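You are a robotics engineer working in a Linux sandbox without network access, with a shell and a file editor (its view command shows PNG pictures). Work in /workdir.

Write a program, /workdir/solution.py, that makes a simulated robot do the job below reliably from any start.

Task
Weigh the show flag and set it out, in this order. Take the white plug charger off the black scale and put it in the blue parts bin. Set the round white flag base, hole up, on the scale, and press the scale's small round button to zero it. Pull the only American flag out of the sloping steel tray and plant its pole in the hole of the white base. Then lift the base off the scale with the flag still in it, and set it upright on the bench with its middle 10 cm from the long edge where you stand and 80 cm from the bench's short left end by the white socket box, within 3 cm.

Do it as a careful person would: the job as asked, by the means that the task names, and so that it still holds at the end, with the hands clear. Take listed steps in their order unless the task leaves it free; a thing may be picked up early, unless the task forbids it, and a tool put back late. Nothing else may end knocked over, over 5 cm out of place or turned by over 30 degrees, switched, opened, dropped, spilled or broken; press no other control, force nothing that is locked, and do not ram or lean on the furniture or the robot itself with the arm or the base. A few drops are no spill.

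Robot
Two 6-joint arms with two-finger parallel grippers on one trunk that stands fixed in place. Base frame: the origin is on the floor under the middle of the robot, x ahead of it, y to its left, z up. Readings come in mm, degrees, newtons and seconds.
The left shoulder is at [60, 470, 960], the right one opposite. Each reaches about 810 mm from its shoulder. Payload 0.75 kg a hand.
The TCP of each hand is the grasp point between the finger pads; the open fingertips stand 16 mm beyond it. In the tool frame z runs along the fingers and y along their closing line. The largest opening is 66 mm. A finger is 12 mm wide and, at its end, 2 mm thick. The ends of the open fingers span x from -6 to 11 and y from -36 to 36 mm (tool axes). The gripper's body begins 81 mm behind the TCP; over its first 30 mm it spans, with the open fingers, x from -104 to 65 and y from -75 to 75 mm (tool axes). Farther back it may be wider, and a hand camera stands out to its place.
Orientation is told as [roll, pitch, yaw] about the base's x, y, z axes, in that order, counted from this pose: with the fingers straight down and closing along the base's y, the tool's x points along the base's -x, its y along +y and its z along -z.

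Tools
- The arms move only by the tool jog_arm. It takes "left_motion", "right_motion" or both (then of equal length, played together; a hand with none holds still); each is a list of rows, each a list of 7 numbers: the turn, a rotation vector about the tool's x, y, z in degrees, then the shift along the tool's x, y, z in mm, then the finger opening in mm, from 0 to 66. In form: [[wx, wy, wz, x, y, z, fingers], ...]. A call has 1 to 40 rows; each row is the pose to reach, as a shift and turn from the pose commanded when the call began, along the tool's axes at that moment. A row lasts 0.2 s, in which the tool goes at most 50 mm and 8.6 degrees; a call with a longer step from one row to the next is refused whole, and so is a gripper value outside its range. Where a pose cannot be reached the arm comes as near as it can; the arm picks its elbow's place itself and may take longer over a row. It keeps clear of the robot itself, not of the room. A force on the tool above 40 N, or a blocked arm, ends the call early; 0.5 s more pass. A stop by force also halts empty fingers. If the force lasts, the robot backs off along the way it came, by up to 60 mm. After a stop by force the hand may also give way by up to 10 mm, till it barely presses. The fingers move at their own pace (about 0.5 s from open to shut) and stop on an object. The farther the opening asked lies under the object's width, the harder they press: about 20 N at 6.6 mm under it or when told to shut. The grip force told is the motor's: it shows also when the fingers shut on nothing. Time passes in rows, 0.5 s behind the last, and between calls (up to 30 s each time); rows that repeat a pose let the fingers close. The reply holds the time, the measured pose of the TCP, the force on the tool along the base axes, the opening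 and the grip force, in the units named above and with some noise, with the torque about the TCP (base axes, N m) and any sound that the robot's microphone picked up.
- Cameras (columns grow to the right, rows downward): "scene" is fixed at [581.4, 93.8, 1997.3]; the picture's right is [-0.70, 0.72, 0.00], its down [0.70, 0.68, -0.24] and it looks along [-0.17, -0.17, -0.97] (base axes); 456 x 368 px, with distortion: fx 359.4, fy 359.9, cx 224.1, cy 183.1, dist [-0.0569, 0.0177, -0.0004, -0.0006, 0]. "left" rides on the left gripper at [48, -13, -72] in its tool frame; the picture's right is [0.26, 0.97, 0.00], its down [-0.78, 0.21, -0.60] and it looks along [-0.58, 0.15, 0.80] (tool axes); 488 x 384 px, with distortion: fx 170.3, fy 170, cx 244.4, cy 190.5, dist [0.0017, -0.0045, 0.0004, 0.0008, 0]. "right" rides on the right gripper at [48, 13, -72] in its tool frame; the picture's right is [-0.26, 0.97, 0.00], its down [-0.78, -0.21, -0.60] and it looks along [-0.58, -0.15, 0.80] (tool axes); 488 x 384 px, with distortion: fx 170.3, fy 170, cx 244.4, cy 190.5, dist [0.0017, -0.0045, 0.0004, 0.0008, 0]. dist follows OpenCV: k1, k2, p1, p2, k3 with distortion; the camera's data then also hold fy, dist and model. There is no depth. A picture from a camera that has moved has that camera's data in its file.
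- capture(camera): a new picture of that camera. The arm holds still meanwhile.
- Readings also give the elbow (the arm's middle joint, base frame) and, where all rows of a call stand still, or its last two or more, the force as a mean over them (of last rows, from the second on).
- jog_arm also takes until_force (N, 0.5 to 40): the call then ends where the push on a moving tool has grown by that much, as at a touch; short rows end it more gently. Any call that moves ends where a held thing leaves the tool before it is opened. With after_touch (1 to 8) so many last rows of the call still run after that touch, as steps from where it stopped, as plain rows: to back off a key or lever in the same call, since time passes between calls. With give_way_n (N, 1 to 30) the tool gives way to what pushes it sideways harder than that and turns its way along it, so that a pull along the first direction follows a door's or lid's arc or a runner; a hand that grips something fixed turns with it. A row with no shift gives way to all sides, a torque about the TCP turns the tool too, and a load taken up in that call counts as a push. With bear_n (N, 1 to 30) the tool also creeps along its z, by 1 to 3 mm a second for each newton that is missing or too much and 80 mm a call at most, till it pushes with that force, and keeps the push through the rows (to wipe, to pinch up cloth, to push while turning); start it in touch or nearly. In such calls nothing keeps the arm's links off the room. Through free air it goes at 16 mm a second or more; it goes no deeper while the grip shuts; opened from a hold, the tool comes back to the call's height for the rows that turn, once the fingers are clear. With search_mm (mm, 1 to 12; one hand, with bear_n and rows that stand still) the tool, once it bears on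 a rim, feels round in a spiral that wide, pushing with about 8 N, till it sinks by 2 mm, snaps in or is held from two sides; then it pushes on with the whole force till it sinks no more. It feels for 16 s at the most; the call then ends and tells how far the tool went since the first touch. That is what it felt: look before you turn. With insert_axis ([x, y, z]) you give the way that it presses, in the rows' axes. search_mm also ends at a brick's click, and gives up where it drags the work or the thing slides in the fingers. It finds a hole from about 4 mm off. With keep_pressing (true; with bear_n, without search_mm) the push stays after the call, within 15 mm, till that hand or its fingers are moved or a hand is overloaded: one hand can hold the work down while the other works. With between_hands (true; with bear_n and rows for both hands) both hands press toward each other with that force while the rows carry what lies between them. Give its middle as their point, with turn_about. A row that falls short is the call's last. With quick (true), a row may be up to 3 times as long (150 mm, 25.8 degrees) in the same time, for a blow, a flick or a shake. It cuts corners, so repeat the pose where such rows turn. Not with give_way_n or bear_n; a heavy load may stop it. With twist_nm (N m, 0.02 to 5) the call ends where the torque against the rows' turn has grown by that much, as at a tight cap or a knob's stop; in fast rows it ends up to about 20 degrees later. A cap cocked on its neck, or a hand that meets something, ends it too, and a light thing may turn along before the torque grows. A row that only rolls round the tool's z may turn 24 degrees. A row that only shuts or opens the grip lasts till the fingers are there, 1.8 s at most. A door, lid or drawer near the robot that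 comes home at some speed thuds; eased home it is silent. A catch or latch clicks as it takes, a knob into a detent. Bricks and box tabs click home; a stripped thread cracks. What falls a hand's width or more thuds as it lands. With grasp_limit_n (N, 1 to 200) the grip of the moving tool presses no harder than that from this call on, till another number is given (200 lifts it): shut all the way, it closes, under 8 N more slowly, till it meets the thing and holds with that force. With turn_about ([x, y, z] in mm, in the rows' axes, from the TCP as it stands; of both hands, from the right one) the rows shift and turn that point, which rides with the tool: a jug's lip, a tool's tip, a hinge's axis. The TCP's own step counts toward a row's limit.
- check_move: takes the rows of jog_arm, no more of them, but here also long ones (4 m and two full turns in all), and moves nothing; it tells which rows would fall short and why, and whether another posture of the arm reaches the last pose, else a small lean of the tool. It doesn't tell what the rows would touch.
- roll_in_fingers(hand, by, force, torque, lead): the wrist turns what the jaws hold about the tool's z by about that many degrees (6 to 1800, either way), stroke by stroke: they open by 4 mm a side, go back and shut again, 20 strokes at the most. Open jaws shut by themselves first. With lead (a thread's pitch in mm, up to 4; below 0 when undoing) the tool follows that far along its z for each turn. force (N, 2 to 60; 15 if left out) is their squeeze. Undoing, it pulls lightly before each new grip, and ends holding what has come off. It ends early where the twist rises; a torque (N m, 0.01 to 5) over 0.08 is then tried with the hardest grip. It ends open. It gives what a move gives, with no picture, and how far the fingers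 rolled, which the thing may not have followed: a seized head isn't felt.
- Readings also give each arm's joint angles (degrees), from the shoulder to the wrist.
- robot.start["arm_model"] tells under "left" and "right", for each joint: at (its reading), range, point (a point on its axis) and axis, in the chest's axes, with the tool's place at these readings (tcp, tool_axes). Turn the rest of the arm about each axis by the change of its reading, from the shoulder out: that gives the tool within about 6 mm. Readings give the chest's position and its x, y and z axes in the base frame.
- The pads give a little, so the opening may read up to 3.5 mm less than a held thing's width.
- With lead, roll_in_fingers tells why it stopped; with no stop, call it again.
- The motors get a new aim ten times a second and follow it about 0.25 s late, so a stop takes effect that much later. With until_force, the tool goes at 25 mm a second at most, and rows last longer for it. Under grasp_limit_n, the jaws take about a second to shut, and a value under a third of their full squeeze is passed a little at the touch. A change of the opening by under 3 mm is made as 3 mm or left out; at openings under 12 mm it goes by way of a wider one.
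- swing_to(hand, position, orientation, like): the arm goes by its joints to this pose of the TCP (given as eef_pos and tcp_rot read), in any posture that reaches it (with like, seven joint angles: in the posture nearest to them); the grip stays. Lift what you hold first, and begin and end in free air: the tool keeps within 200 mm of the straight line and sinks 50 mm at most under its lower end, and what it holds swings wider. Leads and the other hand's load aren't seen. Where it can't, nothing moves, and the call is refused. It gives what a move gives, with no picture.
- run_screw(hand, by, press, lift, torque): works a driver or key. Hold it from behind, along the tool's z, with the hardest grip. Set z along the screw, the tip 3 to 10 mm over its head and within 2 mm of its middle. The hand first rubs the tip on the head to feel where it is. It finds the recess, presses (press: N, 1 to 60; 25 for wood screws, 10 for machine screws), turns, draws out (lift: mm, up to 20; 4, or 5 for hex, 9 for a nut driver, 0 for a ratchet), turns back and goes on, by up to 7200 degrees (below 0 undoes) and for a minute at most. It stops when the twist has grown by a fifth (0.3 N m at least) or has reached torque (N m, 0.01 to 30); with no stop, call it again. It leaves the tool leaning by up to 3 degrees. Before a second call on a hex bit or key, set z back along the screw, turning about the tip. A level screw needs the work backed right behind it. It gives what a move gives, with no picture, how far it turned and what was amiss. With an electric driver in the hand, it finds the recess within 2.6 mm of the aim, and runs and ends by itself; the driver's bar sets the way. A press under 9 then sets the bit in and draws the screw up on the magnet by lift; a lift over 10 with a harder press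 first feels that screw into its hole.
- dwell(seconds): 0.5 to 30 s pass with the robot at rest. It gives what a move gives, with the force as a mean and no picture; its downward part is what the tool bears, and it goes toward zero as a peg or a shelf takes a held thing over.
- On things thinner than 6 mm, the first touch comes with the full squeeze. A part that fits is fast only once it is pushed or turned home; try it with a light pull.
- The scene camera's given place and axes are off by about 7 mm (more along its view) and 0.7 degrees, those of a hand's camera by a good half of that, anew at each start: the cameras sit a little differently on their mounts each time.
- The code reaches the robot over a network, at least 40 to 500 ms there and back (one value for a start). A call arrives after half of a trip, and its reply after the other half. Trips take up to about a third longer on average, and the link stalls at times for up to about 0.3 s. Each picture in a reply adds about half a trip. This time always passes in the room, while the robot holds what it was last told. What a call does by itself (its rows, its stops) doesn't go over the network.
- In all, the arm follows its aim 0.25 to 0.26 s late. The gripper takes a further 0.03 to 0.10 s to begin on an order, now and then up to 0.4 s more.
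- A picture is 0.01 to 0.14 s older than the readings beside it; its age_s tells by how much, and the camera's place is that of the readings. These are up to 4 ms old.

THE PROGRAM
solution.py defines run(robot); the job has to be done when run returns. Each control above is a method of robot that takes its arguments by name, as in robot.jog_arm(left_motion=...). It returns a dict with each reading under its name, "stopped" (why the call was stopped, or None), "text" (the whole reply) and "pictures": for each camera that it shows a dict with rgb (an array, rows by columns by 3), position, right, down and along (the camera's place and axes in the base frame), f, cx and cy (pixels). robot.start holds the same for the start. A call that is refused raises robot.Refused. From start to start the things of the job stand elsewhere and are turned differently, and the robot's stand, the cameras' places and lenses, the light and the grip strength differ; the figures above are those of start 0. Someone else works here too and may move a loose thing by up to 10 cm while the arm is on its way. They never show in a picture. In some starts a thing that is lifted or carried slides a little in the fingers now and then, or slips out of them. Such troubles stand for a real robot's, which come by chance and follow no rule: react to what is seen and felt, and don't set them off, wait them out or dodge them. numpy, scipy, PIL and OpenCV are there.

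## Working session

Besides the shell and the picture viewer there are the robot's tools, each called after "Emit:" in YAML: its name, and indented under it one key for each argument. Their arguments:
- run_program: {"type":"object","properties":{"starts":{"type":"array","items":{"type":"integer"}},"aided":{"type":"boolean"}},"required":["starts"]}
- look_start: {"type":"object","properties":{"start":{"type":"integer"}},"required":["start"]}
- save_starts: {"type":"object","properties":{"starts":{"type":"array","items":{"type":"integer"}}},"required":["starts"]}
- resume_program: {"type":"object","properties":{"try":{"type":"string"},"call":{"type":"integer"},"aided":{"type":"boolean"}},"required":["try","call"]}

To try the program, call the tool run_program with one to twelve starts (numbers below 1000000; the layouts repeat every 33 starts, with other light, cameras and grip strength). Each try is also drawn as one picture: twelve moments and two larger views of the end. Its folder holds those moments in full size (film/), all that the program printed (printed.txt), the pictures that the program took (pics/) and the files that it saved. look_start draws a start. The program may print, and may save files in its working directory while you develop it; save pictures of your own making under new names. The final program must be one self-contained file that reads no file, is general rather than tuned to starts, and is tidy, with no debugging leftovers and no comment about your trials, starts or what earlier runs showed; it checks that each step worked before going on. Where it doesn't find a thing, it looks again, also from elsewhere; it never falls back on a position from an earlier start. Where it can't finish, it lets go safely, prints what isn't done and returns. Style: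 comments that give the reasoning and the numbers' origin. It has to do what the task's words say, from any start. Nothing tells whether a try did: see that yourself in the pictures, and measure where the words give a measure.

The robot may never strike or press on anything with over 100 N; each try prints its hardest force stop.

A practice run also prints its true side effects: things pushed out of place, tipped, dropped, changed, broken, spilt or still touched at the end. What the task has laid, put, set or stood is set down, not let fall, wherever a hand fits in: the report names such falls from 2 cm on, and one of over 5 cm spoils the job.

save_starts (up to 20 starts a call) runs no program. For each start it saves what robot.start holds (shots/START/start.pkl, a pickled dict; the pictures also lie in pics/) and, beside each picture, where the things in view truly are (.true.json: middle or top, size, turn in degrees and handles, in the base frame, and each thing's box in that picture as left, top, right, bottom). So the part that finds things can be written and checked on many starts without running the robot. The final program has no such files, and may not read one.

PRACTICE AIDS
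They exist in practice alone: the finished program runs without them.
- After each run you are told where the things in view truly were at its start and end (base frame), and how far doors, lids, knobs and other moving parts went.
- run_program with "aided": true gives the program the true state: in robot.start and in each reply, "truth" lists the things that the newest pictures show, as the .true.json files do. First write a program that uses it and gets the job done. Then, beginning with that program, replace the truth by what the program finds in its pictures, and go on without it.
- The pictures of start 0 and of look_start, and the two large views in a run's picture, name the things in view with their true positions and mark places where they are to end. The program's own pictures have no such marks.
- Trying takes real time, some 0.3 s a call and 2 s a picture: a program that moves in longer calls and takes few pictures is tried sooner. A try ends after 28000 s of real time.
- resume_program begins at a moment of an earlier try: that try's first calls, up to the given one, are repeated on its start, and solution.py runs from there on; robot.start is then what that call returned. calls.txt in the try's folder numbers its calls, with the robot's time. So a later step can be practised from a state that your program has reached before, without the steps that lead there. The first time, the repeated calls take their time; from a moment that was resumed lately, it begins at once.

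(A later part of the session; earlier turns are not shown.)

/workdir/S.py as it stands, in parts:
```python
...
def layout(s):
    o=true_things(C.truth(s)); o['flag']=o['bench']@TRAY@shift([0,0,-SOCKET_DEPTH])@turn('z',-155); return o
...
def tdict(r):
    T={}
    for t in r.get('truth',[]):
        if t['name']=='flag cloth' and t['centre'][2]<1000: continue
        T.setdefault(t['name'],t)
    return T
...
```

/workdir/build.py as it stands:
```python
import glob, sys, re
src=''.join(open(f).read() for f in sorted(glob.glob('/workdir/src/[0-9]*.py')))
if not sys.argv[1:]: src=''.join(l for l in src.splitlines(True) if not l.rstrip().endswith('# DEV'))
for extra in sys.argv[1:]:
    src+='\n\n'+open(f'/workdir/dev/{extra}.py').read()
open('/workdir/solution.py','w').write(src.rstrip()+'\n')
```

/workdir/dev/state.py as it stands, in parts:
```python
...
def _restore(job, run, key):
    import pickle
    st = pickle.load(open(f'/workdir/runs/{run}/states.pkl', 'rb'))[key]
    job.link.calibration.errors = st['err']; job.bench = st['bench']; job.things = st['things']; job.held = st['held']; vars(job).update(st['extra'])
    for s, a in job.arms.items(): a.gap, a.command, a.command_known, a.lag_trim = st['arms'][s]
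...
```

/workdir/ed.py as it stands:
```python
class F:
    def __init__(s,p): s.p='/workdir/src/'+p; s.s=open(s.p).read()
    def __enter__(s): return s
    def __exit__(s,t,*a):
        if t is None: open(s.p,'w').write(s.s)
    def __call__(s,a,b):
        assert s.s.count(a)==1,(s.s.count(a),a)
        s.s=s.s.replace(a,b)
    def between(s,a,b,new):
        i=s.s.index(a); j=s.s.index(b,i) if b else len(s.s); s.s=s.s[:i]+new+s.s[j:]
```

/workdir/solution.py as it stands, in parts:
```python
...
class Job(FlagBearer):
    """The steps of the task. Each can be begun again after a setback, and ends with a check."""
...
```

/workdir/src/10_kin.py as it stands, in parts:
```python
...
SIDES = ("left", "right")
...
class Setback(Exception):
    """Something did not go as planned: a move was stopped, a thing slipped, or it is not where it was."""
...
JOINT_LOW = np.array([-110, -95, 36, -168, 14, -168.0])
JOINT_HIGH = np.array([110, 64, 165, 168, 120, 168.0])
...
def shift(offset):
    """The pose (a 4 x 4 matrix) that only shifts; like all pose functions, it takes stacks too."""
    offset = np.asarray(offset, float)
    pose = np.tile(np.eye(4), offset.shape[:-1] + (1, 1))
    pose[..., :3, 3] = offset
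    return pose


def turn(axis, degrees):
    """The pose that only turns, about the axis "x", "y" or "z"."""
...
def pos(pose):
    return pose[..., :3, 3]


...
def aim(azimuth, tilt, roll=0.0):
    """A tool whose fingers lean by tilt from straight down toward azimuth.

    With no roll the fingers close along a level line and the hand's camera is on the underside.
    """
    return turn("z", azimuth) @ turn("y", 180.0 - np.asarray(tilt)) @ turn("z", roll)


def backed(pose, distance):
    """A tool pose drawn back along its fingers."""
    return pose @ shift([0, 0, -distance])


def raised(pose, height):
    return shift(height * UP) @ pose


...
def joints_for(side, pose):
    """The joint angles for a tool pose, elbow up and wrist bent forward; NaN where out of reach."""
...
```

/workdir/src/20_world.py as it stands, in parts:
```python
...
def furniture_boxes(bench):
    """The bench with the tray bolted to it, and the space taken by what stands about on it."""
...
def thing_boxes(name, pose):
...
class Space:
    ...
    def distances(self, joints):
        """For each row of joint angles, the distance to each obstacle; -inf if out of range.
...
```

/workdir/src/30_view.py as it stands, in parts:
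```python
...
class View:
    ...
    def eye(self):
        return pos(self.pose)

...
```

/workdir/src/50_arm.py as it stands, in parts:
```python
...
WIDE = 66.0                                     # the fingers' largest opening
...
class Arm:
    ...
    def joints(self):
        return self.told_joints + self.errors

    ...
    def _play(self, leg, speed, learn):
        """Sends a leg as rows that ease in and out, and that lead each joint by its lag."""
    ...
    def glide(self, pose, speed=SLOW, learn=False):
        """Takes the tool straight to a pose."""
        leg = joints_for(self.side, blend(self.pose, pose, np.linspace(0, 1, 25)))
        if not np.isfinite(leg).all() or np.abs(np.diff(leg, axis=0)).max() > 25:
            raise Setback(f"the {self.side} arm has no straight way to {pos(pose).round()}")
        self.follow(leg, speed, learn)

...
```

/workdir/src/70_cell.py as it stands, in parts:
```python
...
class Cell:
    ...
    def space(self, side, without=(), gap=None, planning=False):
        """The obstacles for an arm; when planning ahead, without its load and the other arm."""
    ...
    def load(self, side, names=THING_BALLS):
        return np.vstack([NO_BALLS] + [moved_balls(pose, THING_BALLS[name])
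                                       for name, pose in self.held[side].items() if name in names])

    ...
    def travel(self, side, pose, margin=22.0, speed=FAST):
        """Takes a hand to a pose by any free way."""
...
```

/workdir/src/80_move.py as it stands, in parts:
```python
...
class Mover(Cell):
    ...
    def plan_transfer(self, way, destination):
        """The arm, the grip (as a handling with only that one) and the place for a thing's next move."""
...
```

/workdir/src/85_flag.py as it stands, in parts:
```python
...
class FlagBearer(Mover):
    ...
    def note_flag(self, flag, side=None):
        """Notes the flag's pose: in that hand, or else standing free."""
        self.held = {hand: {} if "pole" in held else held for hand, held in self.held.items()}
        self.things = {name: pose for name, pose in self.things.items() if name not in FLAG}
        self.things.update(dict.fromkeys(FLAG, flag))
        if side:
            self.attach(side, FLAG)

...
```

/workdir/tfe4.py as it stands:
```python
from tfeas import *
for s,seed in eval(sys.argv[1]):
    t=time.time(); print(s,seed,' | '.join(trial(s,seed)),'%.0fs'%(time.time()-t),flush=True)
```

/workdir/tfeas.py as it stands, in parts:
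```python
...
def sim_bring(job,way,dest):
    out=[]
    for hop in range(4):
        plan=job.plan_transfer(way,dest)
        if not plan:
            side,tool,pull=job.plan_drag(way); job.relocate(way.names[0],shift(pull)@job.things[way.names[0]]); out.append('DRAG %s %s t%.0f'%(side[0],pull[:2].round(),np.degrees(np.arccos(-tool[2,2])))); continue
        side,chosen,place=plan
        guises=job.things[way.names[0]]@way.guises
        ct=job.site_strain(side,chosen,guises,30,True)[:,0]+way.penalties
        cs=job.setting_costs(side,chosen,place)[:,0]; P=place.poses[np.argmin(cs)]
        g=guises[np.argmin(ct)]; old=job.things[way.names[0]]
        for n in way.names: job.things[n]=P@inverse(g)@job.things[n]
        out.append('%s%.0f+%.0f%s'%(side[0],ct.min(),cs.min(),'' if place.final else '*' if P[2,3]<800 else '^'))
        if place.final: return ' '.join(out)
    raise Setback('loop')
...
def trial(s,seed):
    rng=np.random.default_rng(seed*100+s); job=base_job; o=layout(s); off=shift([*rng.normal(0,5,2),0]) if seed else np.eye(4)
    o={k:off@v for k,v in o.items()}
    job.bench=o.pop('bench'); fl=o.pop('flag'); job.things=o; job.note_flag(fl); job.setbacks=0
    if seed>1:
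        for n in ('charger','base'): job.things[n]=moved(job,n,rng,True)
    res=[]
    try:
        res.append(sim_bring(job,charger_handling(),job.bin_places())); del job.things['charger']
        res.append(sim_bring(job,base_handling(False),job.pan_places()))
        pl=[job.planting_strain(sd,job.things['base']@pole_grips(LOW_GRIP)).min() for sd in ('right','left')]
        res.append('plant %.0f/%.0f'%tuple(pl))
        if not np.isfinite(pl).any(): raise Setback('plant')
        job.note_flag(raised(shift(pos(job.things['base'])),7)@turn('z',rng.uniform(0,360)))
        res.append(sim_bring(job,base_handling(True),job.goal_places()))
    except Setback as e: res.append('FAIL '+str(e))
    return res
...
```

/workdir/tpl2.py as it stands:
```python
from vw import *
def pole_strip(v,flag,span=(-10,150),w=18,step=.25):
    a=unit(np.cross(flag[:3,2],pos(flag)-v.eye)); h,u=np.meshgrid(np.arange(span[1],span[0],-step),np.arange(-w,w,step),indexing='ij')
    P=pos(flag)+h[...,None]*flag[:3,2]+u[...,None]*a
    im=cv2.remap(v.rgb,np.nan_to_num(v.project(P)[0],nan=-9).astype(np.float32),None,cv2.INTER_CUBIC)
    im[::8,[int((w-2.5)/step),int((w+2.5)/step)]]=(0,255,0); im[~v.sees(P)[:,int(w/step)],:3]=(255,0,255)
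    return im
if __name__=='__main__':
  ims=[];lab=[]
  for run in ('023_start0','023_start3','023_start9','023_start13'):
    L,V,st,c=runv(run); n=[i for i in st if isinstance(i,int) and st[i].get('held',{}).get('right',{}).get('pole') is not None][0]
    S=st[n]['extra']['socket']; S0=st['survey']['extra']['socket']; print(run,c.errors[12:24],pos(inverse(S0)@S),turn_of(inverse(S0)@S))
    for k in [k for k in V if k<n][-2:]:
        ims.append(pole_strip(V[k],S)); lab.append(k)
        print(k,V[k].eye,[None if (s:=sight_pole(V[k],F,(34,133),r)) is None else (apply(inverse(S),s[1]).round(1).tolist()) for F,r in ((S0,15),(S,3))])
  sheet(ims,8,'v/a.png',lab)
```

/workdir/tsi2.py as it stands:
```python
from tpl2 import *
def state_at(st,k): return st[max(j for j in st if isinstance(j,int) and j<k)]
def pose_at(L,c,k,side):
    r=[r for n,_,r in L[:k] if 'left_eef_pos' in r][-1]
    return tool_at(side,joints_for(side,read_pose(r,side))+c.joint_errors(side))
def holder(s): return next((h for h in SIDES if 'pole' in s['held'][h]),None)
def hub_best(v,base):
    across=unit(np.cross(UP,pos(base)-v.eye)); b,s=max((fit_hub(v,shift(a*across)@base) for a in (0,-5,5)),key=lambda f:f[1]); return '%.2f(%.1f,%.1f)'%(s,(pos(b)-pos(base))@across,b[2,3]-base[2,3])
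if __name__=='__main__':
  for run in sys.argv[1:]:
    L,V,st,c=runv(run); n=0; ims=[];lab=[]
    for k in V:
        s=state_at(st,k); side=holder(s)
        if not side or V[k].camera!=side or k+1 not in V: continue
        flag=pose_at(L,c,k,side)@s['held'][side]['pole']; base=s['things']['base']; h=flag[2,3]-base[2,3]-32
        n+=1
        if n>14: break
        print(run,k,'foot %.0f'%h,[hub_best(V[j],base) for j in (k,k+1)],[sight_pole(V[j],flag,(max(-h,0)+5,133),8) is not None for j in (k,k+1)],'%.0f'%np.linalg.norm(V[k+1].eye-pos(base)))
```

```bash
cd /workdir; export OMP_NUM_THREADS=1; cat > /tmp/e3.py <<'EOF'
import sys; sys.path.insert(0,'/workdir')
from ed import F
with F('50_arm.py') as r:
    r.between('        With the elbow nearly straight, friction','                leg = leg[np.argmin','''        With the elbow under some 45 degrees, friction alone can read as 40 N and stop the arm.
        Each new try then gets it a degree or two farther.
        """
        for tries in itertools.count(1):
            try:
                return self._play(leg, speed, learn)
            except Setback as stop:
                if tries == 6 or "force" not in str(stop) or self.joints[2] > 50:
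                    raise
''')
with F('20_world.py') as r:
    r('''        posture = (np.exp((JOINT_LOW[2] - q[2]) / 12) + np.exp((JOINT_LOW[4] - q[4]) / 10)
                   + (q[3] / 170) ** 4 + (q[5] / 170) ** 4)
''','''        stretch = np.exp((JOINT_LOW[2] - q[2]) / 12)
        posture = (stretch + 3 * stretch ** 4 + np.exp((JOINT_LOW[4] - q[4]) / 10)
                   + (q[3] / 170) ** 4 + (q[5] / 170) ** 4)
''')
EOF
python /tmp/e3.py; python build.py state log
sed -i 's/^        if not plan:$/        if False:/' tfeas.py
(python tfeas.py 'range(0,17)' '[0,1,2]' > /tmp/f1.txt 2>&1 &  python tfeas.py 'range(17,33)' '[0,1,2]' > /tmp/f2.txt 2>&1; wait); cat /tmp/f1.txt /tmp/f2.txt | cut -c1-110
```

```text
0 0 l1+1 | l0+5 | plant inf/0 | l1+1 2s
0 1 l1+1 | l0+5 | plant inf/0 | l1+1 1s
0 2 l2+1 | l0+5 | plant inf/0 | l1+1 1s
1 0 l1+1 | r0+1 | plant 0/0 | r1+1 1s
1 1 l1+1 | r0+1 | plant 0/0 | r1+1 1s
1 2 l1+1 | r1+1 | plant 0/0 | r1+1 1s
2 0 l1+1 | FAIL no arm can move the base from where it is 6s
2 1 l1+1 | FAIL no arm can move the base from where it is 5s
2 2 l1+1 | FAIL no arm can move the base from where it is 5s
3 0 l1+1 | r1+6* l0+5 | plant inf/0 | l1+1 6s
3 1 l1+1 | r1+6* l0+5 | plant inf/0 | l1+1 6s
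3 2 l1+1 | l1+5 | plant inf/0 | l1+1 2s
4 0 l1+1 | r0+1 | plant 0/0 | r1+1 1s
4 1 l1+1 | r0+1 | plant 0/0 | r1+1 1s
4 2 l1+2 | r0+1 | plant 0/0 | r1+1 1s
5 0 l2+1 | l1+3 | plant 2/0 | l1+1 1s
5 1 l2+1 | l1+3 | plant 2/0 | l1+1 1s
5 2 l1+2 | l0+4 | plant 3/0 | l1+1 1s
6 0 l1+2 | r0+1 | plant 0/0 | r1+2 1s
6 1 l2+2 | r0+1 | plant 0/0 | r1+2 1s
6 2 l3+3 | r0+1 | plant 0/0 | r1+2 1s
7 0 l1+1 | l1+1 | plant 0/0 | r1+1 2s
7 1 l1+1 | l1+1 | plant 0/0 | r1+1 2s
7 2 l1+2 | r1+1 | plant 0/0 | r1+1 2s
8 0 l1+1 | l1+2 | plant 1/0 | l1+1 1s
8 1 l1+1 | l1+2 | plant 1/0 | l1+1 1s
8 2 l3+2 | r1+2 | plant 1/0 | l1+1 1s
9 0 r1+2 | r0+1 | plant 0/inf | r1+1 1s
9 1 r1+2 | r0+1 | plant 0/inf | r1+1 1s
9 2 r1+2 | r0+1 | plant 0/inf | r1+1 1s
10 0 l2+2 | r2+7* l0+5 | plant inf/0 | l1+1 6s
10 1 l2+2 | r2+7* l0+5 | plant inf/0 | l1+1 5s
10 2 l6+2 | r1+7* l0+5 | plant inf/0 | l1+1 12s
11 0 r1+1 | r0+1 | plant 0/inf | r1+2 2s
11 1 r1+1 | r0+1 | plant 0/inf | r1+2 2s
11 2 r1+1 | r0+1 | plant 0/inf | r1+2 2s
12 0 l1+2 | r0+1 | plant 0/0 | r1+1 1s
12 1 l1+1 | r0+1 | plant 0/0 | r1+1 2s
12 2 l2+1 | r1+1 | plant 0/0 | r1+2 1s
13 0 r1+1 | r0+1 | plant 0/inf | r1+1 2s
13 1 r1+1 | r0+1 | plant 0/inf | r1+1 2s
13 2 r1+1 | r0+1 | plant 0/inf | r1+1 2s
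14 0 l2+1 | r0+1 | plant 0/0 | r1+1 2s
14 1 l2+1 | r0+1 | plant 0/0 | r1+1 2s
14 2 l7+2 | r0+1 | plant 0/0 | r1+1 7s
15 0 l3+1 | r0+1 | plant 0/0 | r2+1 1s
15 1 l3+2 | r0+1 | plant 0/0 | r2+1 1s
15 2 FAIL no arm can move the charger from where it is 3s
16 0 l3+1 | r1+7* l0+5 | plant inf/0 | l1+1 5s
16 1 l2+1 | r1+7* l0+5 | plant inf/0 | l1+1 6s
16 2 l6+1 | l1+5 | plant inf/0 | l1+1 6s
17 0 l3+2 | r1+3 | plant 1/0 | l1+1 1s
17 1 l3+2 | r1+3 | plant 1/0 | l1+1 1s
17 2 l6+2 | FAIL no arm can move the base from where it is 7s
18 0 l4+2 | r1+1 | plant 0/0 | r1+1 5s
18 1 l3+2 | r1+1 | plant 0/0 | r1+1 1s
18 2 l6+1 | r1+1 | plant 0/0 | r1+1 5s
19 0 l1+1 | l1+2 | plant 1/0 | l1+1 2s
19 1 l1+1 | l1+2 | plant 1/0 | l1+1 2s
19 2 l1+1 | r1+2 | plant 0/0 | l1+1 1s
20 0 l4+3 | l1+5 | plant inf/0 | l1+1 3s
20 1 l4+2 | l1+5 | plant inf/0 | l1+1 4s
20 2 FAIL no arm can move the charger from where it is 2s
21 0 l2+2 | r1+1 | plant 0/0 | r1+1 1s
21 1 l1+2 | r1+1 | plant 0/0 | r1+1 1s
21 2 r6+7^ l6+2 | r1+1 | plant 0/0 | r1+1 7s
22 0 l1+1 | l1+2 | plant 1/0 | l1+1 1s
22 1 l1+1 | l1+2 | plant 1/0 | l1+1 1s
22 2 l1+1 | l1+2 | plant 1/0 | l1+1 1s
23 0 r1+4* l1+1 | r0+1 | plant 0/inf | r1+2 5s
23 1 r1+4* l1+1 | r0+1 | plant 0/3 | r1+2 6s
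23 2 r1+4* l1+1 | r0+1 | plant 0/inf | r1+2 6s
24 0 l2+2 | r1+1 | plant 0/0 | r1+1 1s
24 1 l2+2 | r1+1 | plant 0/0 | r1+1 1s
24 2 l1+2 | r1+1 | plant 0/0 | r1+1 1s
25 0 l3+2 | r0+1 | plant 0/0 | r1+1 1s
25 1 l3+2 | r0+1 | plant 0/0 | r1+1 1s
25 2 l6+2 | r1+1 | plant 0/0 | r1+1 4s
26 0 l1+1 | l0+5 | plant inf/0 | l1+1 2s
26 1 l1+1 | l0+5 | plant inf/0 | l1+1 2s
26 2 l1+2 | l0+5 | plant inf/0 | l1+1 2s
27 0 l1+1 | r1+2 | plant 1/0 | l1+1 1s
27 1 l1+1 | r1+2 | plant 0/0 | r1+1 1s
27 2 l2+2 | r1+3 | plant 1/0 | l1+1 1s
28 0 r1+2 | r0+1 | plant 0/inf | r1+1 1s
28 1 r1+2 | r0+1 | plant 0/inf | r1+1 1s
28 2 r1+2 | r0+1 | plant 0/inf | r1+1 1s
29 0 l3+2 | r1+1 | plant 0/0 | r1+1 1s
29 1 l3+2 | r1+1 | plant 0/0 | r1+1 1s
29 2 r5+7^ l2+2 | r1+1 | plant 0/0 | r1+1 4s
30 0 l2+2 | r1+1 | plant 0/0 | r1+2 1s
30 1 l2+2 | r1+1 | plant 0/0 | r1+2 2s
30 2 r2+7^ l1+2 | r0+1 | plant 0/0 | r1+2 5s
31 0 l1+1 | r1+1 | plant 0/0 | r1+1 2s
31 1 l1+1 | r1+1 | plant 0/0 | r2+1 2s
31 2 l1+1 | r1+1 | plant 0/0 | r1+1 2s
32 0 l1+1 | r1+2 | plant 1/0 | l1+1 2s
32 1 l1+1 | l1+2 | plant 1/0 | l1+1 2s
32 2 l1+1 | l1+2 | plant 1/0 | l1+1 2s
```

```bash
cd /workdir; export OMP_NUM_THREADS=1; cat > tl2.py <<'EOF'
from tfeas import *
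job=base_job; o=layout(2); job.bench=o.pop('bench'); fl=o.pop('flag'); job.things=o; job.note_flag(fl); del job.things['charger']
names=['bench','legs','face','tip1','tip2','tray3','lip','pins','backrow','needles','bottle','bowl','turntable','plate']
for n in job.things:
    if n!='base': names+=[n]*len(thing_boxes(n,np.eye(4)))
names+=['other','shoulder']
print(pos(job.things['base']),pos(job.bench),{n:pos(p) for n,p in job.things.items()})
for side in SIDES:
    sp=job.space(side,('base',),WIDE,True)
    for tilt in (15,30,36,42,47,52,56,60,63,66):
        best=None
        for az in range(-90,95,5):
            T=shift(pos(job.things['base']))@turn('z',az)@backed(shift([4,0,24])@aim(0,tilt),8)
            Ts=np.array([T,raised(T,30),backed(T,55)])
            J=joints_for(side,Ts)
            if not np.isfinite(J).all(): continue
            lo=JOINT_LOW.copy(); hi=JOINT_HIGH.copy(); JOINT_LOW[:]=[-110,-95,12,-168,0,-168]; JOINT_HIGH[1]=70
            d=sp.distances(J).min(0); JOINT_LOW[:]=lo; JOINT_HIGH[:]=hi
            sc=min(d.min(),J[:,2].min()-36+1,64-J[:,1].max()+1,J[:,4].min()-14+1)
            if best is None or sc>best[0]: best=(sc,az,J[0].round(0),J[:,2].min().round(),[(names[i],d[i].round(1)) for i in np.argsort(d)[:3]])
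        print(side,tilt,best)
EOF
python tl2.py; python - <<'EOF'
import pickle
s=pickle.load(open('/workdir/shots/2/start.pkl','rb'))
print([j['range'] for j in s['arm_model']['right']['joints']] if 'joints' in s['arm_model']['right'] else s['arm_model']['right'])
EOF
```

```text
[622. -69. 790.] [335. 745. 790.] {'scale': array([456., 100., 790.]), 'base': array([622., -69., 790.]), 'bin': array([390., 308., 790.]), 'pole': array([ 541.  , -348.7 ,  946.72]), 'cloth': array([ 541.  , -348.7 ,  946.72])}
left 15 None
left 30 None
left 36 None
left 42 None
left 47 None
left 52 None
left 56 None
left 60 (np.float64(-inf), -50, array([-42.,  81.,  15., -16.,  25.,  19.]), np.float64(15.0), [('bench', np.float64(-inf)), ('legs', np.float64(-inf)), ('face', np.float64(-inf))])
left 63 (np.float64(-inf), -55, array([-40.,  80.,  20., -36.,  23.,  40.]), np.float64(20.0), [('bench', np.float64(-inf)), ('legs', np.float64(-inf)), ('face', np.float64(-inf))])
left 66 (np.float64(-inf), -60, array([-39.,  83.,  15., -48.,  26.,  54.]), np.float64(15.0), [('bench', np.float64(-inf)), ('legs', np.float64(-inf)), ('face', np.float64(-inf))])
right 15 None
right 30 (np.float64(-15.728248810799187), 35, array([36., 63., 36., -0., 51.,  1.]), np.float64(34.0), [('tip1', np.float64(-15.7)), ('tip2', np.float64(-13.3)), ('tray3', np.float64(-9.0))])
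right 36 (np.float64(-12.039249202707207), 20, array([ 39.,  59.,  46., -17.,  41.,  28.]), np.float64(45.0), [('tip2', np.float64(-12.0)), ('tip1', np.float64(-9.5)), ('tray3', np.float64(2.2))])
right 42 (np.float64(-6.780848172012604), 10, array([ 41.,  59.,  50., -34.,  39.,  52.]), np.float64(49.0), [('tip2', np.float64(-6.8)), ('tip1', np.float64(0.2)), ('tray3', np.float64(2.0))])
right 47 (np.float64(-2.571418978255984), 5, array([ 43.,  59.,  52., -46.,  39.,  68.]), np.float64(52.0), [('tip2', np.float64(-2.6)), ('tray3', np.float64(0.3)), ('tip1', np.float64(10.0))])
right 52 (np.float64(-0.6438353857592531), 5, array([ 44.,  58.,  57., -59.,  35.,  80.]), np.float64(57.0), [('tip2', np.float64(-0.6)), ('tray3', np.float64(1.5)), ('tip1', np.float64(12.9))])
right 56 (np.float64(-1.0247333930168807), 5, array([ 44.,  58.,  60., -69.,  34.,  90.]), np.float64(60.0), [('tip2', np.float64(-1.0)), ('tray3', np.float64(0.8)), ('bench', np.float64(13.6))])
right 60 (np.float64(-2.764792667093701), 5, array([ 45.,  58.,  62., -80.,  34., 100.]), np.float64(62.0), [('tip2', np.float64(-2.8)), ('tray3', np.float64(-1.0)), ('bench', np.float64(7.1))])
right 63 (np.float64(-3.006213754355201), -10, array([ 48.,  67.,  45., -72.,  53.,  98.]), np.float64(45.0), [('tip2', np.float64(-3.0)), ('tray3', np.float64(-1.6)), ('bench', np.float64(1.7))])
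right 66 (np.float64(-3.6250846643871455), -10, array([ 49.,  68.,  46., -77.,  53., 102.]), np.float64(46.0), [('bench', np.float64(-3.6)), ('tip2', np.float64(-1.6)), ('tray3', np.float64(-1.3))])
{'at': [49.36, 9.71, 0.0, 49.19, 0.12, 121.72, 49.31], 'range': [[-175.0, 175.0], [-104.0, 70.0], [0.0, 0.0], [2.0, 178.0], [-175.0, 175.0], [-105.0, 126.0], [-175.0, 175.0]], 'point': [[60.0, -470.0, -48.1], [60.0, -470.0, 0.0], [60.0, -470.0, 0.0], [131.2, -387.0, 285.7], [242.7, -257.1, 388.9], [298.5, -192.1, 440.6], [297.6, -192.8, 335.8]], 'axis': [[0.0, 0.0, 1.0], [-0.7588, 0.6513, 0.0], [0.0, 0.0, 0.0], [-0.7588, 0.6513, 0.0], [0.5577, 0.6498, 0.5164], [-0.7595, 0.6505, 0.0018], [-0.0085, -0.0072, -0.9999]], 'slides': [False, False, False, False, False, False, False], 'tcp': [296.9, -193.5, 240.8], 'tool_axes': [[-1.0, -0.0012, 0.0077], [-0.0013, 1.0, -0.0072], [-0.0077, -0.0072, -0.9999]]}
```

```bash
cd /workdir; export OMP_NUM_THREADS=1; cat > dev/t15.py <<'EOF'
def run(robot):
    job = Job(robot); _restore(job, '034_start2', 94)
    for a in job.arms.values(): a.command_known = False
    arm = job.arms['right']
    print('bench', pos(job.bench), 'base', pos(job.things['base']))
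    def T(az, tilt, up): return shift(np.array([622, -69, 790 + up])) @ turn('z', az) @ backed(shift([4, 0, 24]) @ aim(0, tilt), 8)
    job.things.pop('base')
    job.travel('right', backed(T(5, 52, 20), 55))
    for az, tilt in ((5, 52), (5, 47), (10, 42), (15, 39), (20, 36), (28, 33), (35, 30), (35, 26), (20, 36), (20, 52), (35, 52), (45, 45), (5, 52)):
        P = T(az, tilt, 0)
        try: arm.glide(P, learn=False)
        except Setback as e: print(e); continue
        d = job.space('right').distances(joints_for('right', P))
        print(az, tilt, 'model %.1f (%d)' % (d[:8].min(), d[:8].argmin()), 'miss', pos(arm.pose) - pos(P), 'dq', arm.joints - joints_for('right', P), 'F', job.link.reply['right_ft_force'])
    arm.glide(backed(T(5, 52, 20), 55))
EOF
python build.py state t15 log
```

```text
(no output)
```

Emit:
resume_program:
  try: "034_start2"
  call: 94
  aided: true

```text
start 2: the program ran to its end; ended at 422 s after 73 calls; force stops 27, the hardest at 40 N; side effects: none; picture: runs/037_start2/film.png
truly, at the start (base frame, mm): plug charger middle [446.0, 120.0, 820.0], turned 90.0 degrees; parts bin middle [390.0, 308.0, 822.0], turned 102.0 degrees; flag desk stand middle [622.0, -69.0, 806.0], turned 126.0 degrees; kitchen scale pan top [474.0, 100.0, 808.0], turned -90.0 degrees; kitchen scale tare button middle [370.0, 45.0, 809.0], slid to -0.0 (shut 0.0, open 2.0); small american flag middle [539.0, -380.0, 1082.0], turned -57.0 degrees; white stand's hole top [622.0, -69.0, 797.0], turned 126.0 degrees; demo bench top [710.0, 60.0, 790.0], turned 90.0 degrees; flag cloth middle [500.0, -428.0, 1110.0], its own corners [[541.0, -386.0, 1093.0], [463.0, -461.0, 1035.0], [428.0, -397.0, 1094.0], [540.0, -410.0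, 1191.0]], 41% lying open; degreaser spray middle [410.0, 650.0, 925.0], turned -70.0 degrees; sponge bowl middle [410.0, 475.0, 815.0], turned 90.0 degrees; washer middle [361.0, 324.0, 795.0], turned -168.0 degrees; nut middle [405.0, 334.0, 798.0], turned -168.0 degrees; bolt middle [393.0, 293.0, 803.0], turned -168.0 degrees
truly, at the end (base frame, mm): plug charger middle [387.0, 319.0, 814.0], turned 100.0 degrees; parts bin middle [390.0, 308.0, 822.0], turned 102.0 degrees; flag desk stand middle [614.0, -54.0, 806.0], turned 121.0 degrees; kitchen scale pan top [474.0, 100.0, 808.0], turned -90.0 degrees; small american flag middle [539.0, -380.0, 1082.0], turned -57.0 degrees; white stand's hole top [614.0, -54.0, 797.0], turned 121.0 degrees; demo bench top [710.0, 60.0, 790.0], turned 90.0 degrees; locating pin middle [752.0, 43.0, 845.0], turned 90.0 degrees; flag desk stand middle [770.0, -150.0, 806.0], turned 90.0 degrees; locating pin middle [752.0, 61.0, 845.0], turned 90.0 degrees; locating pin middle [752.0, 79.0, 845.0], turned 90.0 degrees; pin block middle [770.0, 70.0, 803.0], turned 90.0 degrees; locating pin middle [752.0, 97.0, 845.0], turned 90.0 degrees; kitchen scale middle [456.0, 100.0, 799.0], turned -90.0 degrees; hex key middle [780.0, 180.0, 792.0], turned 170.0 degrees; folded cleaning cloth middle [750.0, -370.0, 800.0], turned 90.0 degrees
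truly, parts that move: kitchen scale tare button slides from 0 (shut) to 2 (open) mm: -0 at the start, -0 to -0 on the way, -0 at the end
1 N
right arm: stopped in row 7 (right hand): the force on the tool passed its limit at 40 N (the readings are from after the stop); the commanded pose is now the measured one
   [62] hardest press of base, trunk or arm so far: 31 N
   [63] STOP stopped in row 8 (right hand): the force on the tool passed its limit at 40 N (the readings are from after the
   [63] hardest press of base, trunk or arm so far: 31 N
   [64] hardest press of base, trunk or arm so far: 31 N
   [65] STOP stopped in row 9 (right hand): the force on the tool passed its limit at 40 N (the readings are from after the
   [65] hardest press of base, trunk or arm so far: 31 N
   [66] hardest press of base, trunk or arm so far: 31 N
   [67] STOP stopped in row 6 (right hand): the force on the tool passed its limit at 40 N (the readings are from after the
   [67] the right forearm leant on something, up to 5 N
   [67] hardest press of base, trunk or arm so far: 31 N
   [68] hardest press of base, trunk or arm so far: 31 N
   [69] the right forearm leant on something, up to 20 N
   [69] hardest press of base, trunk or arm so far: 31 N
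right arm: the right forearm leant on something, up to 20 N
   [70] the right forearm leant on something, up to 17 N
   [70] hardest press of base, trunk or arm so far: 31 N
   [71] the right forearm leant on something, up to 15 N
   [71] hardest press of base, trunk or arm so far: 31 N
right arm: the right forearm leant on something, up to 15 N
   [72] the right forearm leant on something, up to 15 N
   [72] hardest press of base, trunk or arm so far: 31 N
   [73] the right forearm leant on something, up to 4 N
   [73] hardest press of base, trunk or arm so far: 31 N
Traceback (most recent call last):
  File "solution.py", line 2250, in run
    try: _run(p)
         ~~~~^^^
  File "solution.py", line 2225, in run
    arm.glide(backed(T(5, 52, 20), 55))
    ~~~~~~~~~^^^^^^^^^^^^^^^^^^^^^^^^^^
  File "solution.py", line 1191, in glide
    self.follow(leg, speed, learn)
    ~~~~~~~~~~~^^^^^^^^^^^^^^^^^^^
  File "solution.py", line 1151, in follow
    return self._play(leg, speed, learn)
           ~~~~~~~~~~^^^^^^^^^^^^^^^^^^^
  File "solution.py", line 1180, in _play
    self.send(tool_at(self.side, np.array(commands)))
    ~~~~~~~~~^^^^^^^^^^^^^^^^^^^^^^^^^^^^^^^^^^^^^^^^
  File "solution.py", line 1141, in send
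    raise Setback(f"{self.side} arm: {trouble}")
<run_path>.Setback: right arm: the right forearm leant on something, up to 4 N

calls 73 pics 0 cpu 1
```

```bash
cd /workdir; grep -v "hardest press" runs/037_start2/printed.txt | cut -c1-170 | head -50; grep -l leant runs/*/printed.txt
```

```text
bench [335.  744.5 790. ] base [621.11 -71.47 790.  ]
5 52 model -0.5 (4) miss [0.05 1.36 0.22] dq [-0.06 -0.03 -0.04  0.45 -0.47 -0.34] F [-20.7, -19.6, 4.9]
5 47 model -2.5 (4) miss [-0.38 -0.14 -1.11] dq [-0.01  0.02  0.14  0.02 -0.1   0.13] F [-21.6, -20.2, 4.4]
10 42 model -6.4 (4) miss [-2.33  3.1  -0.73] dq [ 0.31  0.24 -0.49  0.47  0.5  -0.17] F [1.3, 2.6, -2.3]
   [7] the right forearm leant on something, up to 9 N
right arm: the right forearm leant on something, up to 9 N
   [8] the right forearm leant on something, up to 8 N
   [9] the right forearm leant on something, up to 13 N
right arm: the right forearm leant on something, up to 13 N
   [10] the right forearm leant on something, up to 14 N
   [11] the right forearm leant on something, up to 20 N
right arm: the right forearm leant on something, up to 20 N
   [12] the right forearm leant on something, up to 22 N
   [13] the right forearm leant on something, up to 18 N
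right arm: the right forearm leant on something, up to 18 N
   [14] the right forearm leant on something, up to 19 N
   [15] STOP stopped in row 21 (right hand): the force on the tool passed its limit at 40 N (the readings are from after th
   [15] the right forearm leant on something, up to 20 N
   [16] the right forearm leant on something, up to 10 N
   [17] STOP stopped in row 21 (right hand): the force on the tool passed its limit at 40 N (the readings are from after th
   [17] the right forearm leant on something, up to 27 N
   [18] the right forearm leant on something, up to 4 N
   [19] STOP stopped in row 17 (right hand): the force on the tool passed its limit at 40 N (the readings are from after th
   [19] the right forearm leant on something, up to 30 N
   [21] STOP stopped in row 15 (right hand): the force on the tool passed its limit at 40 N (the readings are from after th
   [21] the right forearm leant on something, up to 24 N
   [22] the right forearm leant on something, up to 11 N
   [23] STOP stopped in row 13 (right hand): the force on the tool passed its limit at 40 N (the readings are from after th
   [23] the right forearm leant on something, up to 23 N
   [24] the right forearm leant on something, up to 9 N
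   [25] STOP stopped in row 14 (right hand): the force on the tool passed its limit at 40 N (the readings are from after th
   [25] the right forearm leant on something, up to 32 N
right arm: stopped in row 14 (right hand): the force on the tool passed its limit at 40 N (the readings are from after the stop); the commanded pose is now the measured o
   [26] the right forearm leant on something, up to 8 N
   [27] STOP stopped in row 14 (right hand): the force on the tool passed its limit at 40 N (the readings are from after th
   [29] STOP stopped in row 13 (right hand): the force on the tool passed its limit at 40 N (the readings are from after th
   [31] STOP stopped in row 11 (right hand): the force on the tool passed its limit at 40 N (the readings are from after th
   [33] STOP stopped in row 7 (right hand): the force on the tool passed its limit at 40 N (the readings are from after the
   [35] STOP stopped in row 7 (right hand): the force on the tool passed its limit at 40 N (the readings are from after the
   [37] STOP stopped in row 10 (right hand): the force on the tool passed its limit at 40 N (the readings are from after th
right arm: stopped in row 10 (right hand): the force on the tool passed its limit at 40 N (the readings are from after the stop); the commanded pose is now the measured o
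   [39] STOP stopped in row 18 (right hand): the force on the tool passed its limit at 40 N (the readings are from after th
   [41] STOP stopped in row 15 (right hand): the force on the tool passed its limit at 40 N (the readings are from after th
   [43] STOP stopped in row 13 (right hand): the force on the tool passed its limit at 40 N (the readings are from after th
   [45] STOP stopped in row 7 (right hand): the force on the tool passed its limit at 40 N (the readings are from after the
   [47] STOP stopped in row 8 (right hand): the force on the tool passed its limit at 40 N (the readings are from after the
   [49] STOP stopped in row 7 (right hand): the force on the tool passed its limit at 40 N (the readings are from after the
right arm: stopped in row 7 (right hand): the force on the tool passed its limit at 40 N (the readings are from after the stop); the commanded pose is now the measured on
   [51] STOP stopped in row 6 (right hand): the force on the tool passed its limit at 40 N (the readings are from after the
   [53] STOP stopped in row 7 (right hand): the force on the tool passed its limit at 40 N (the readings are from after the
runs/024_start3/printed.txt
runs/037_start2/printed.txt
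```

```bash
cd /workdir; export OMP_NUM_THREADS=1; cat > /tmp/e4.py <<'EOF'
import sys; sys.path.insert(0,'/workdir')
from ed import F
with F('50_arm.py') as r:
    r('''            trouble = reply["stopped"] or next((words for words in reply if "out of reach" in words or "leant" in words), None)
''','''            trouble = next((words for words in reply if "out of reach" in words or "leant" in words), reply["stopped"])
''')
with F('20_world.py') as r:
    r('def furniture_boxes(bench):','def furniture_boxes(bench, tight):')
    r('''    slab = (-50, 4)                             # 45 thick, and some room for error in its place
''','''    slab = (-50, -2 if tight else 4)            # 45 thick; the room for error is given up only in need
''')
with F('70_cell.py') as r:
    r('furniture_boxes(self.bench)','furniture_boxes(self.bench, self.tight)')
    r('''        self.rng = np.random.default_rng(0)
''','''        self.tight = False                              # whether an arm may pass close over the tray
        self.rng = np.random.default_rng(0)
''')
with F('80_move.py') as r:
    r('''        if not np.isfinite(best[0]):
            raise Setback(f"no arm can move the {way.names[0]} from where it is")
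        return best[1:]
''','''        if np.isfinite(best[0]):
            return best[1:]
        if self.tight:
            raise Setback(f"no arm can move the {way.names[0]} from where it is")
        self.tight = True
        return self.plan_transfer(way, destination)
''')
EOF
python /tmp/e4.py; python build.py state log
sed -i "s/job.note_flag(fl); job.setbacks=0/job.note_flag(fl); job.setbacks=0; job.tight=False/" tfeas.py
python tfe4.py '[(2,0),(2,1),(2,2),(2,3),(17,2),(15,2),(20,2)]'; grep -n "out of reach" runs/0[23]*/printed.txt | cut -c1-260 | head
```

```text
2 0 l1+1 | r2+1 | plant 0/0 | l1+1 7s
2 1 l1+1 | FAIL no arm can move the base from where it is 11s
2 2 l1+1 | FAIL no arm can move the base from where it is 11s
2 3 l1+1 | FAIL no arm can move the base from where it is 12s
17 2 l6+2 | r3+3 | plant 1/0 | l1+1 7s
15 2 FAIL no arm can move the charger from where it is 6s
20 2 FAIL no arm can move the charger from where it is 4s
runs/024_start3/printed.txt:88:  7.6/-21.3   [571] left hand out of reach, approached as far as the arm can: row 1 (row 1: the arm would meet the other arm; short by 6.0 mm and 2.0 degrees)
runs/024_start3/printed.txt:90:  7.6/-21.5   [572] left hand out of reach, approached as far as the arm can: row 1 (row 1: the arm would meet the other arm; short by 8.0 mm and 2.0 degrees)
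runs/024_start3/printed.txt:92:  7.6/-21.6   [573] left hand out of reach, approached as far as the arm can: row 1 (row 1: the arm would meet the other arm; short by 17.0 mm and 3.0 degrees)
runs/024_start3/printed.txt:94:   [574] left hand out of reach, approached as far as the arm can: row 1 (row 1: the arm would meet the other arm; short by 8.0 mm and 1.0 degrees)
runs/024_start3/printed.txt:96:  7.6/-21.6   [575] left hand out of reach, approached as far as the arm can: row 1 (row 1: the arm would meet the other arm; short by 11.0 mm and 2.0 degrees)
runs/024_start3/printed.txt:98:  7.7/-21.6   [576] left hand out of reach, approached as far as the arm can: row 1 (row 1: the arm would meet the other arm; short by 23.0 mm and 3.0 degrees)
runs/024_start3/printed.txt:100:   [579] left hand out of reach, approached as far as the arm can: row 1 (row 1: the arm would meet the other arm; short by 15.0 mm and 1.0 degrees)
runs/024_start3/printed.txt:102:   [580] left hand out of reach, approached as far as the arm can: row 1 (row 1: the arm would meet the other arm; short by 20.0 mm and 0.0 degrees)
runs/026_start11/printed.txt:1:   [53] left hand out of reach, approached as far as the arm can: row 16 (row 16: joint 5 at its end (1 is at the shoulder); short by 25.0 mm and 7.0 degrees)
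runs/026_start11/printed.txt:3:   [61] left hand out of reach, approached as far as the arm can: row 7 (row 7: joint 5 at its end (1 is at the shoulder); short by 23.0 mm and 8.0 degrees)
```

```bash
cd /workdir; export OMP_NUM_THREADS=1; cat > tl2.py <<'EOF'
from tfeas import *
job=base_job
names=['bench','legs','face','tip1','tip2','tray3','lip','pins','backrow','needles','bottle','bowl','turntable','plate']
for seed in (1,2,3):
  rng=np.random.default_rng(seed*100+2); o=layout(2); off=shift([*rng.normal(0,5,2),0]); o={k:off@v for k,v in o.items()}
  job.bench=o.pop('bench'); fl=o.pop('flag'); job.things=o; job.note_flag(fl); del job.things['charger']; job.tight=True
  nm=names+sum([[n]*len(thing_boxes(n,np.eye(4))) for n in job.things if n!='base'],[])+['other','shoulder']
  print(pos(off))
  sp=job.space('right',('base',),WIDE,True)
  for tilt in (42,47,52,56,60,63):
        best=None
        for az in range(-90,95,5):
            T=shift(pos(job.things['base']))@turn('z',az)@backed(shift([4,0,24])@aim(0,tilt),8)
            Ts=np.array([T,raised(T,30),backed(T,55)])
            J=joints_for('right',Ts)
            if not np.isfinite(J).all(): continue
            D=sp.distances(J); d=D.min(0)
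            if best is None or d.min()>best[0]: best=(d.min().round(1),az,J[0].round(0),[(nm[i],D[:,i].round(1).tolist()) for i in np.argsort(d)[:3]])
        print(tilt,best)
EOF
python tl2.py; grep -h "demo bench top" runs/033_start35/*.txt | head -1 | cut -c1-50; python - <<'EOF'
import pickle,sys
sys.path.insert(0,'/workdir')
from tsi2 import tdict
for r in ('033_start35','033_start2'):
    L=pickle.load(open(f'/workdir/runs/{r}/log.pkl','rb')); T=tdict(L[0][2]); print({k:v.get('centre',v.get('top')) for k,v in T.items() if k in('demo bench','flag desk stand','plug charger')}, L[0][2]['chest position'])
EOF
```

```text
[ 3.13 10.82  0.  ]
42 (np.float64(-10.9), 10, array([ 42.,  62.,  44., -32.,  42.,  50.]), [('tip2', [-10.9, 5.6, 22.2]), ('tray3', [-4.5, 11.8, 51.1]), ('tip1', [-3.4, 6.0, 23.1])])
47 (np.float64(-8.2), 10, array([ 43.,  60.,  51., -43.,  35.,  61.]), [('tip2', [-8.2, 4.5, 18.0]), ('tip1', [-1.2, 7.2, 21.0]), ('tray3', [1.2, 18.6, 48.0])])
52 (np.float64(-5.5), 5, array([ 44.,  61.,  52., -56.,  37.,  76.]), [('tip2', [-5.5, 9.2, 28.1]), ('tray3', [-4.1, 13.6, 45.7]), ('tip1', [10.4, 14.8, 32.3])])
56 (np.float64(-5.4), 5, array([ 45.,  60.,  55., -66.,  36.,  86.]), [('tip2', [-5.4, 9.1, 29.5]), ('tray3', [-4.0, 14.2, 41.6]), ('tip1', [13.4, 17.3, 35.4])])
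60 (np.float64(-6.6), 10, array([ 44.,  58.,  62., -81.,  30.,  98.]), [('tip2', [-6.6, 2.9, 16.2]), ('tray3', [0.2, 20.1, 31.6]), ('tip1', [2.8, 7.0, 25.8])])
63 (np.float64(-6.3), 10, array([ 45.,  59.,  63., -90.,  30., 107.]), [('tip2', [-6.3, 2.0, 16.4]), ('tray3', [-2.3, 18.0, 27.1]), ('bench', [1.7, 31.7, 26.7])])
[ 9.06 -3.65  0.  ]
42 (np.float64(-4.6), 10, array([ 40.,  60.,  47., -32.,  39.,  50.]), [('tip2', [-4.6, 10.5, 25.3]), ('tip1', [0.8, 11.1, 26.3]), ('tray3', [2.6, 18.7, 55.9])])
47 (np.float64(-0.7), 5, array([ 42.,  60.,  50., -45.,  39.,  65.]), [('tip2', [-0.7, 14.3, 31.1]), ('tray3', [1.5, 17.8, 55.0]), ('tip1', [11.0, 17.1, 33.7])])
52 (np.float64(1.9), 5, array([ 43.,  59.,  55., -57.,  35.,  77.]), [('tip2', [1.9, 15.2, 31.1]), ('tray3', [3.5, 20.7, 50.8]), ('bench', [13.6, 43.6, 47.5])])
56 (np.float64(1.9), 5, array([ 43.,  59.,  58., -68.,  34.,  88.]), [('tip2', [1.9, 14.9, 32.3]), ('tray3', [3.4, 21.1, 46.7]), ('bench', [13.6, 43.6, 44.4])])
60 (np.float64(0.4), 5, array([ 44.,  59.,  60., -79.,  34.,  98.]), [('tip2', [0.4, 14.0, 33.5]), ('tray3', [2.0, 19.9, 42.5]), ('bench', [7.1, 37.1, 34.6])])
63 (np.float64(-1.3), 10, array([ 43.,  57.,  65., -93.,  29., 110.]), [('tip2', [-1.3, 7.0, 19.2]), ('bench', [1.7, 31.7, 26.7]), ('tray3', [3.5, 23.2, 32.0])])
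[-0.13 -3.27  0.  ]
42 (np.float64(0.5), 5, array([ 42.,  60.,  47., -36.,  43.,  58.]), [('tip2', [0.5, 15.0, 34.3]), ('tray3', [4.3, 19.7, 55.6]), ('tip1', [8.0, 17.5, 35.1])])
47 (np.float64(3.4), 5, array([ 43.,  58.,  53., -47.,  38.,  68.]), [('tip2', [3.4, 16.2, 31.4]), ('tray3', [8.2, 24.6, 57.5]), ('tip1', [11.0, 18.2, 33.9])])
52 (np.float64(5.0), 5, array([ 44.,  58.,  58., -59.,  35.,  80.]), [('tip2', [5.0, 15.8, 31.0]), ('tray3', [9.1, 26.3, 53.0]), ('bench', [13.6, 43.6, 47.5])])
56 (np.float64(6.0), 5, array([ 44.,  57.,  61., -70.,  34.,  91.]), [('tip2', [6.0, 16.0, 32.0]), ('tray3', [8.2, 25.9, 48.6]), ('bench', [13.6, 43.6, 44.4])])
60 (np.float64(4.4), 5, array([ 45.,  58.,  63., -81.,  34., 101.]), [('tip2', [4.4, 15.1, 33.2]), ('tray3', [6.1, 24.2, 44.1]), ('bench', [7.1, 37.1, 34.6])])
63 (np.float64(1.7), 5, array([ 45.,  58.,  64., -88.,  35., 108.]), [('bench', [1.7, 31.7, 26.7]), ('tip2', [2.1, 13.9, 33.6]), ('tray3', [3.8, 22.0, 40.9])])
{'plug charger': [446.0, 120.0, 820.0], 'flag desk stand': [622.0, -69.0, 806.0], 'demo bench': [710.0, 60.0, 790.0]} [0.1, 0.2, 960.0]
{'plug charger': [446.0, 120.0, 820.0], 'flag desk stand': [622.0, -69.0, 806.0], 'demo bench': [710.0, 60.0, 790.0]} [0.0, 0.0, 960.1]
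```

```bash
cd /workdir; for d in runs/0[123]*; do n=$(grep -c -i "left the\|leaves the\|has left" $d/printed.txt); [ $n -gt 0 ] && echo $d $(grep -i "left the\|leaves the\|has left" $d/printed.txt | grep STOP | cut -c1-130 | tr '\n' '|'); done; ls runs | sed 's/_start/ /' | awk '$1>=18{a[$2]=a[$2]" "$1} END{for(k in a) print k":"a[k]}' | sort -n; cat tslip.py
```

```text
runs/019_start0 [165] STOP stopped in row 9 (left hand): the held thing left the tool; the commanded pose is now the measured one|
runs/023_start0 [97] STOP stopped in row 12 (left hand): the held thing left the tool; the commanded pose is now the measured one|
runs/023_start13 [102] STOP stopped in row 4 (right hand): the held thing left the tool; the commanded pose is now the measured one| [119] STOP stopped in row 5 (right hand): the held thing left the tool; the commanded pose is now the measured one|
runs/024_start0 [97] STOP stopped in row 13 (left hand): the held thing left the tool; the commanded pose is now the measured one|
runs/024_start13 [90] STOP stopped in row 5 (right hand): the held thing left the tool; the commanded pose is now the measured one|
runs/026_start11 [154] STOP stopped in row 5 (right hand): the held thing left the tool; the commanded pose is now the measured one|
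runs/026_start16 [99] STOP stopped in row 14 (right hand): the held thing left the tool; the commanded pose is now the measured one|
runs/027_start17 [210] STOP stopped in row 10 (left hand): the held thing left the tool; the commanded pose is now the measured one|
runs/029_start8 [73] STOP stopped in row 7 (left hand): the held thing left the tool; the commanded pose is now the measured one|
0: 019 020 023 024
1: 018 027
2: 019 027 033 034 035 037
3: 019 023 024 026 036
4: 029
5: 029
6: 029
7: 029
8: 029 030
9: 019 021 022 023 024
10: 026
11: 026
12: 029 036
13: 023 024 025 026
14: 029
15: 029
16: 026
17: 027 028 030 031 034
18: 026 036
19: 030
20: 027 036
21: 030 031
22: 030
23: 027
24: 030
25: 031
26: 027
27: 027
28: 027 036
29: 031 032 033
30: 031 033
31: 031
32: 031
35: 033
from tsi2 import *
import glob,os
for d in sorted(glob.glob('runs/*/')):
    if not os.path.exists(d+'log.pkl'): continue
    p=open(d+'printed.txt').read()
    if 'left the tool' not in p: print(os.path.basename(d[:-1]),'-', 'done' if 'job is done' in p else ''); continue
    run=os.path.basename(d[:-1])
    L,V,st,c=runv(run)
    for k,(n,a,r) in enumerate(L):
        if r.get('stopped') and 'left the tool' in r['stopped']:
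            side='left' if 'left_motion' in a else 'right'
            s=st.get(k-1); P=pose_at(L,c,k+1,side)
            nxt=next((tdict(L[j][2]) for j in range(k,len(L)) if L[j][0]=='capture'),{})
            print(run,k,side,r['stopped'][:18],len(a[side+'_motion']),{h:(P@p)[:3,3].round().tolist() for h,p in (s['held'][side].items() if s else []) if h!='cloth'}, {x[:8]:nxt[x]['centre'] for x in ('flag desk stand','plug charger','small american flag') if x in nxt})
```

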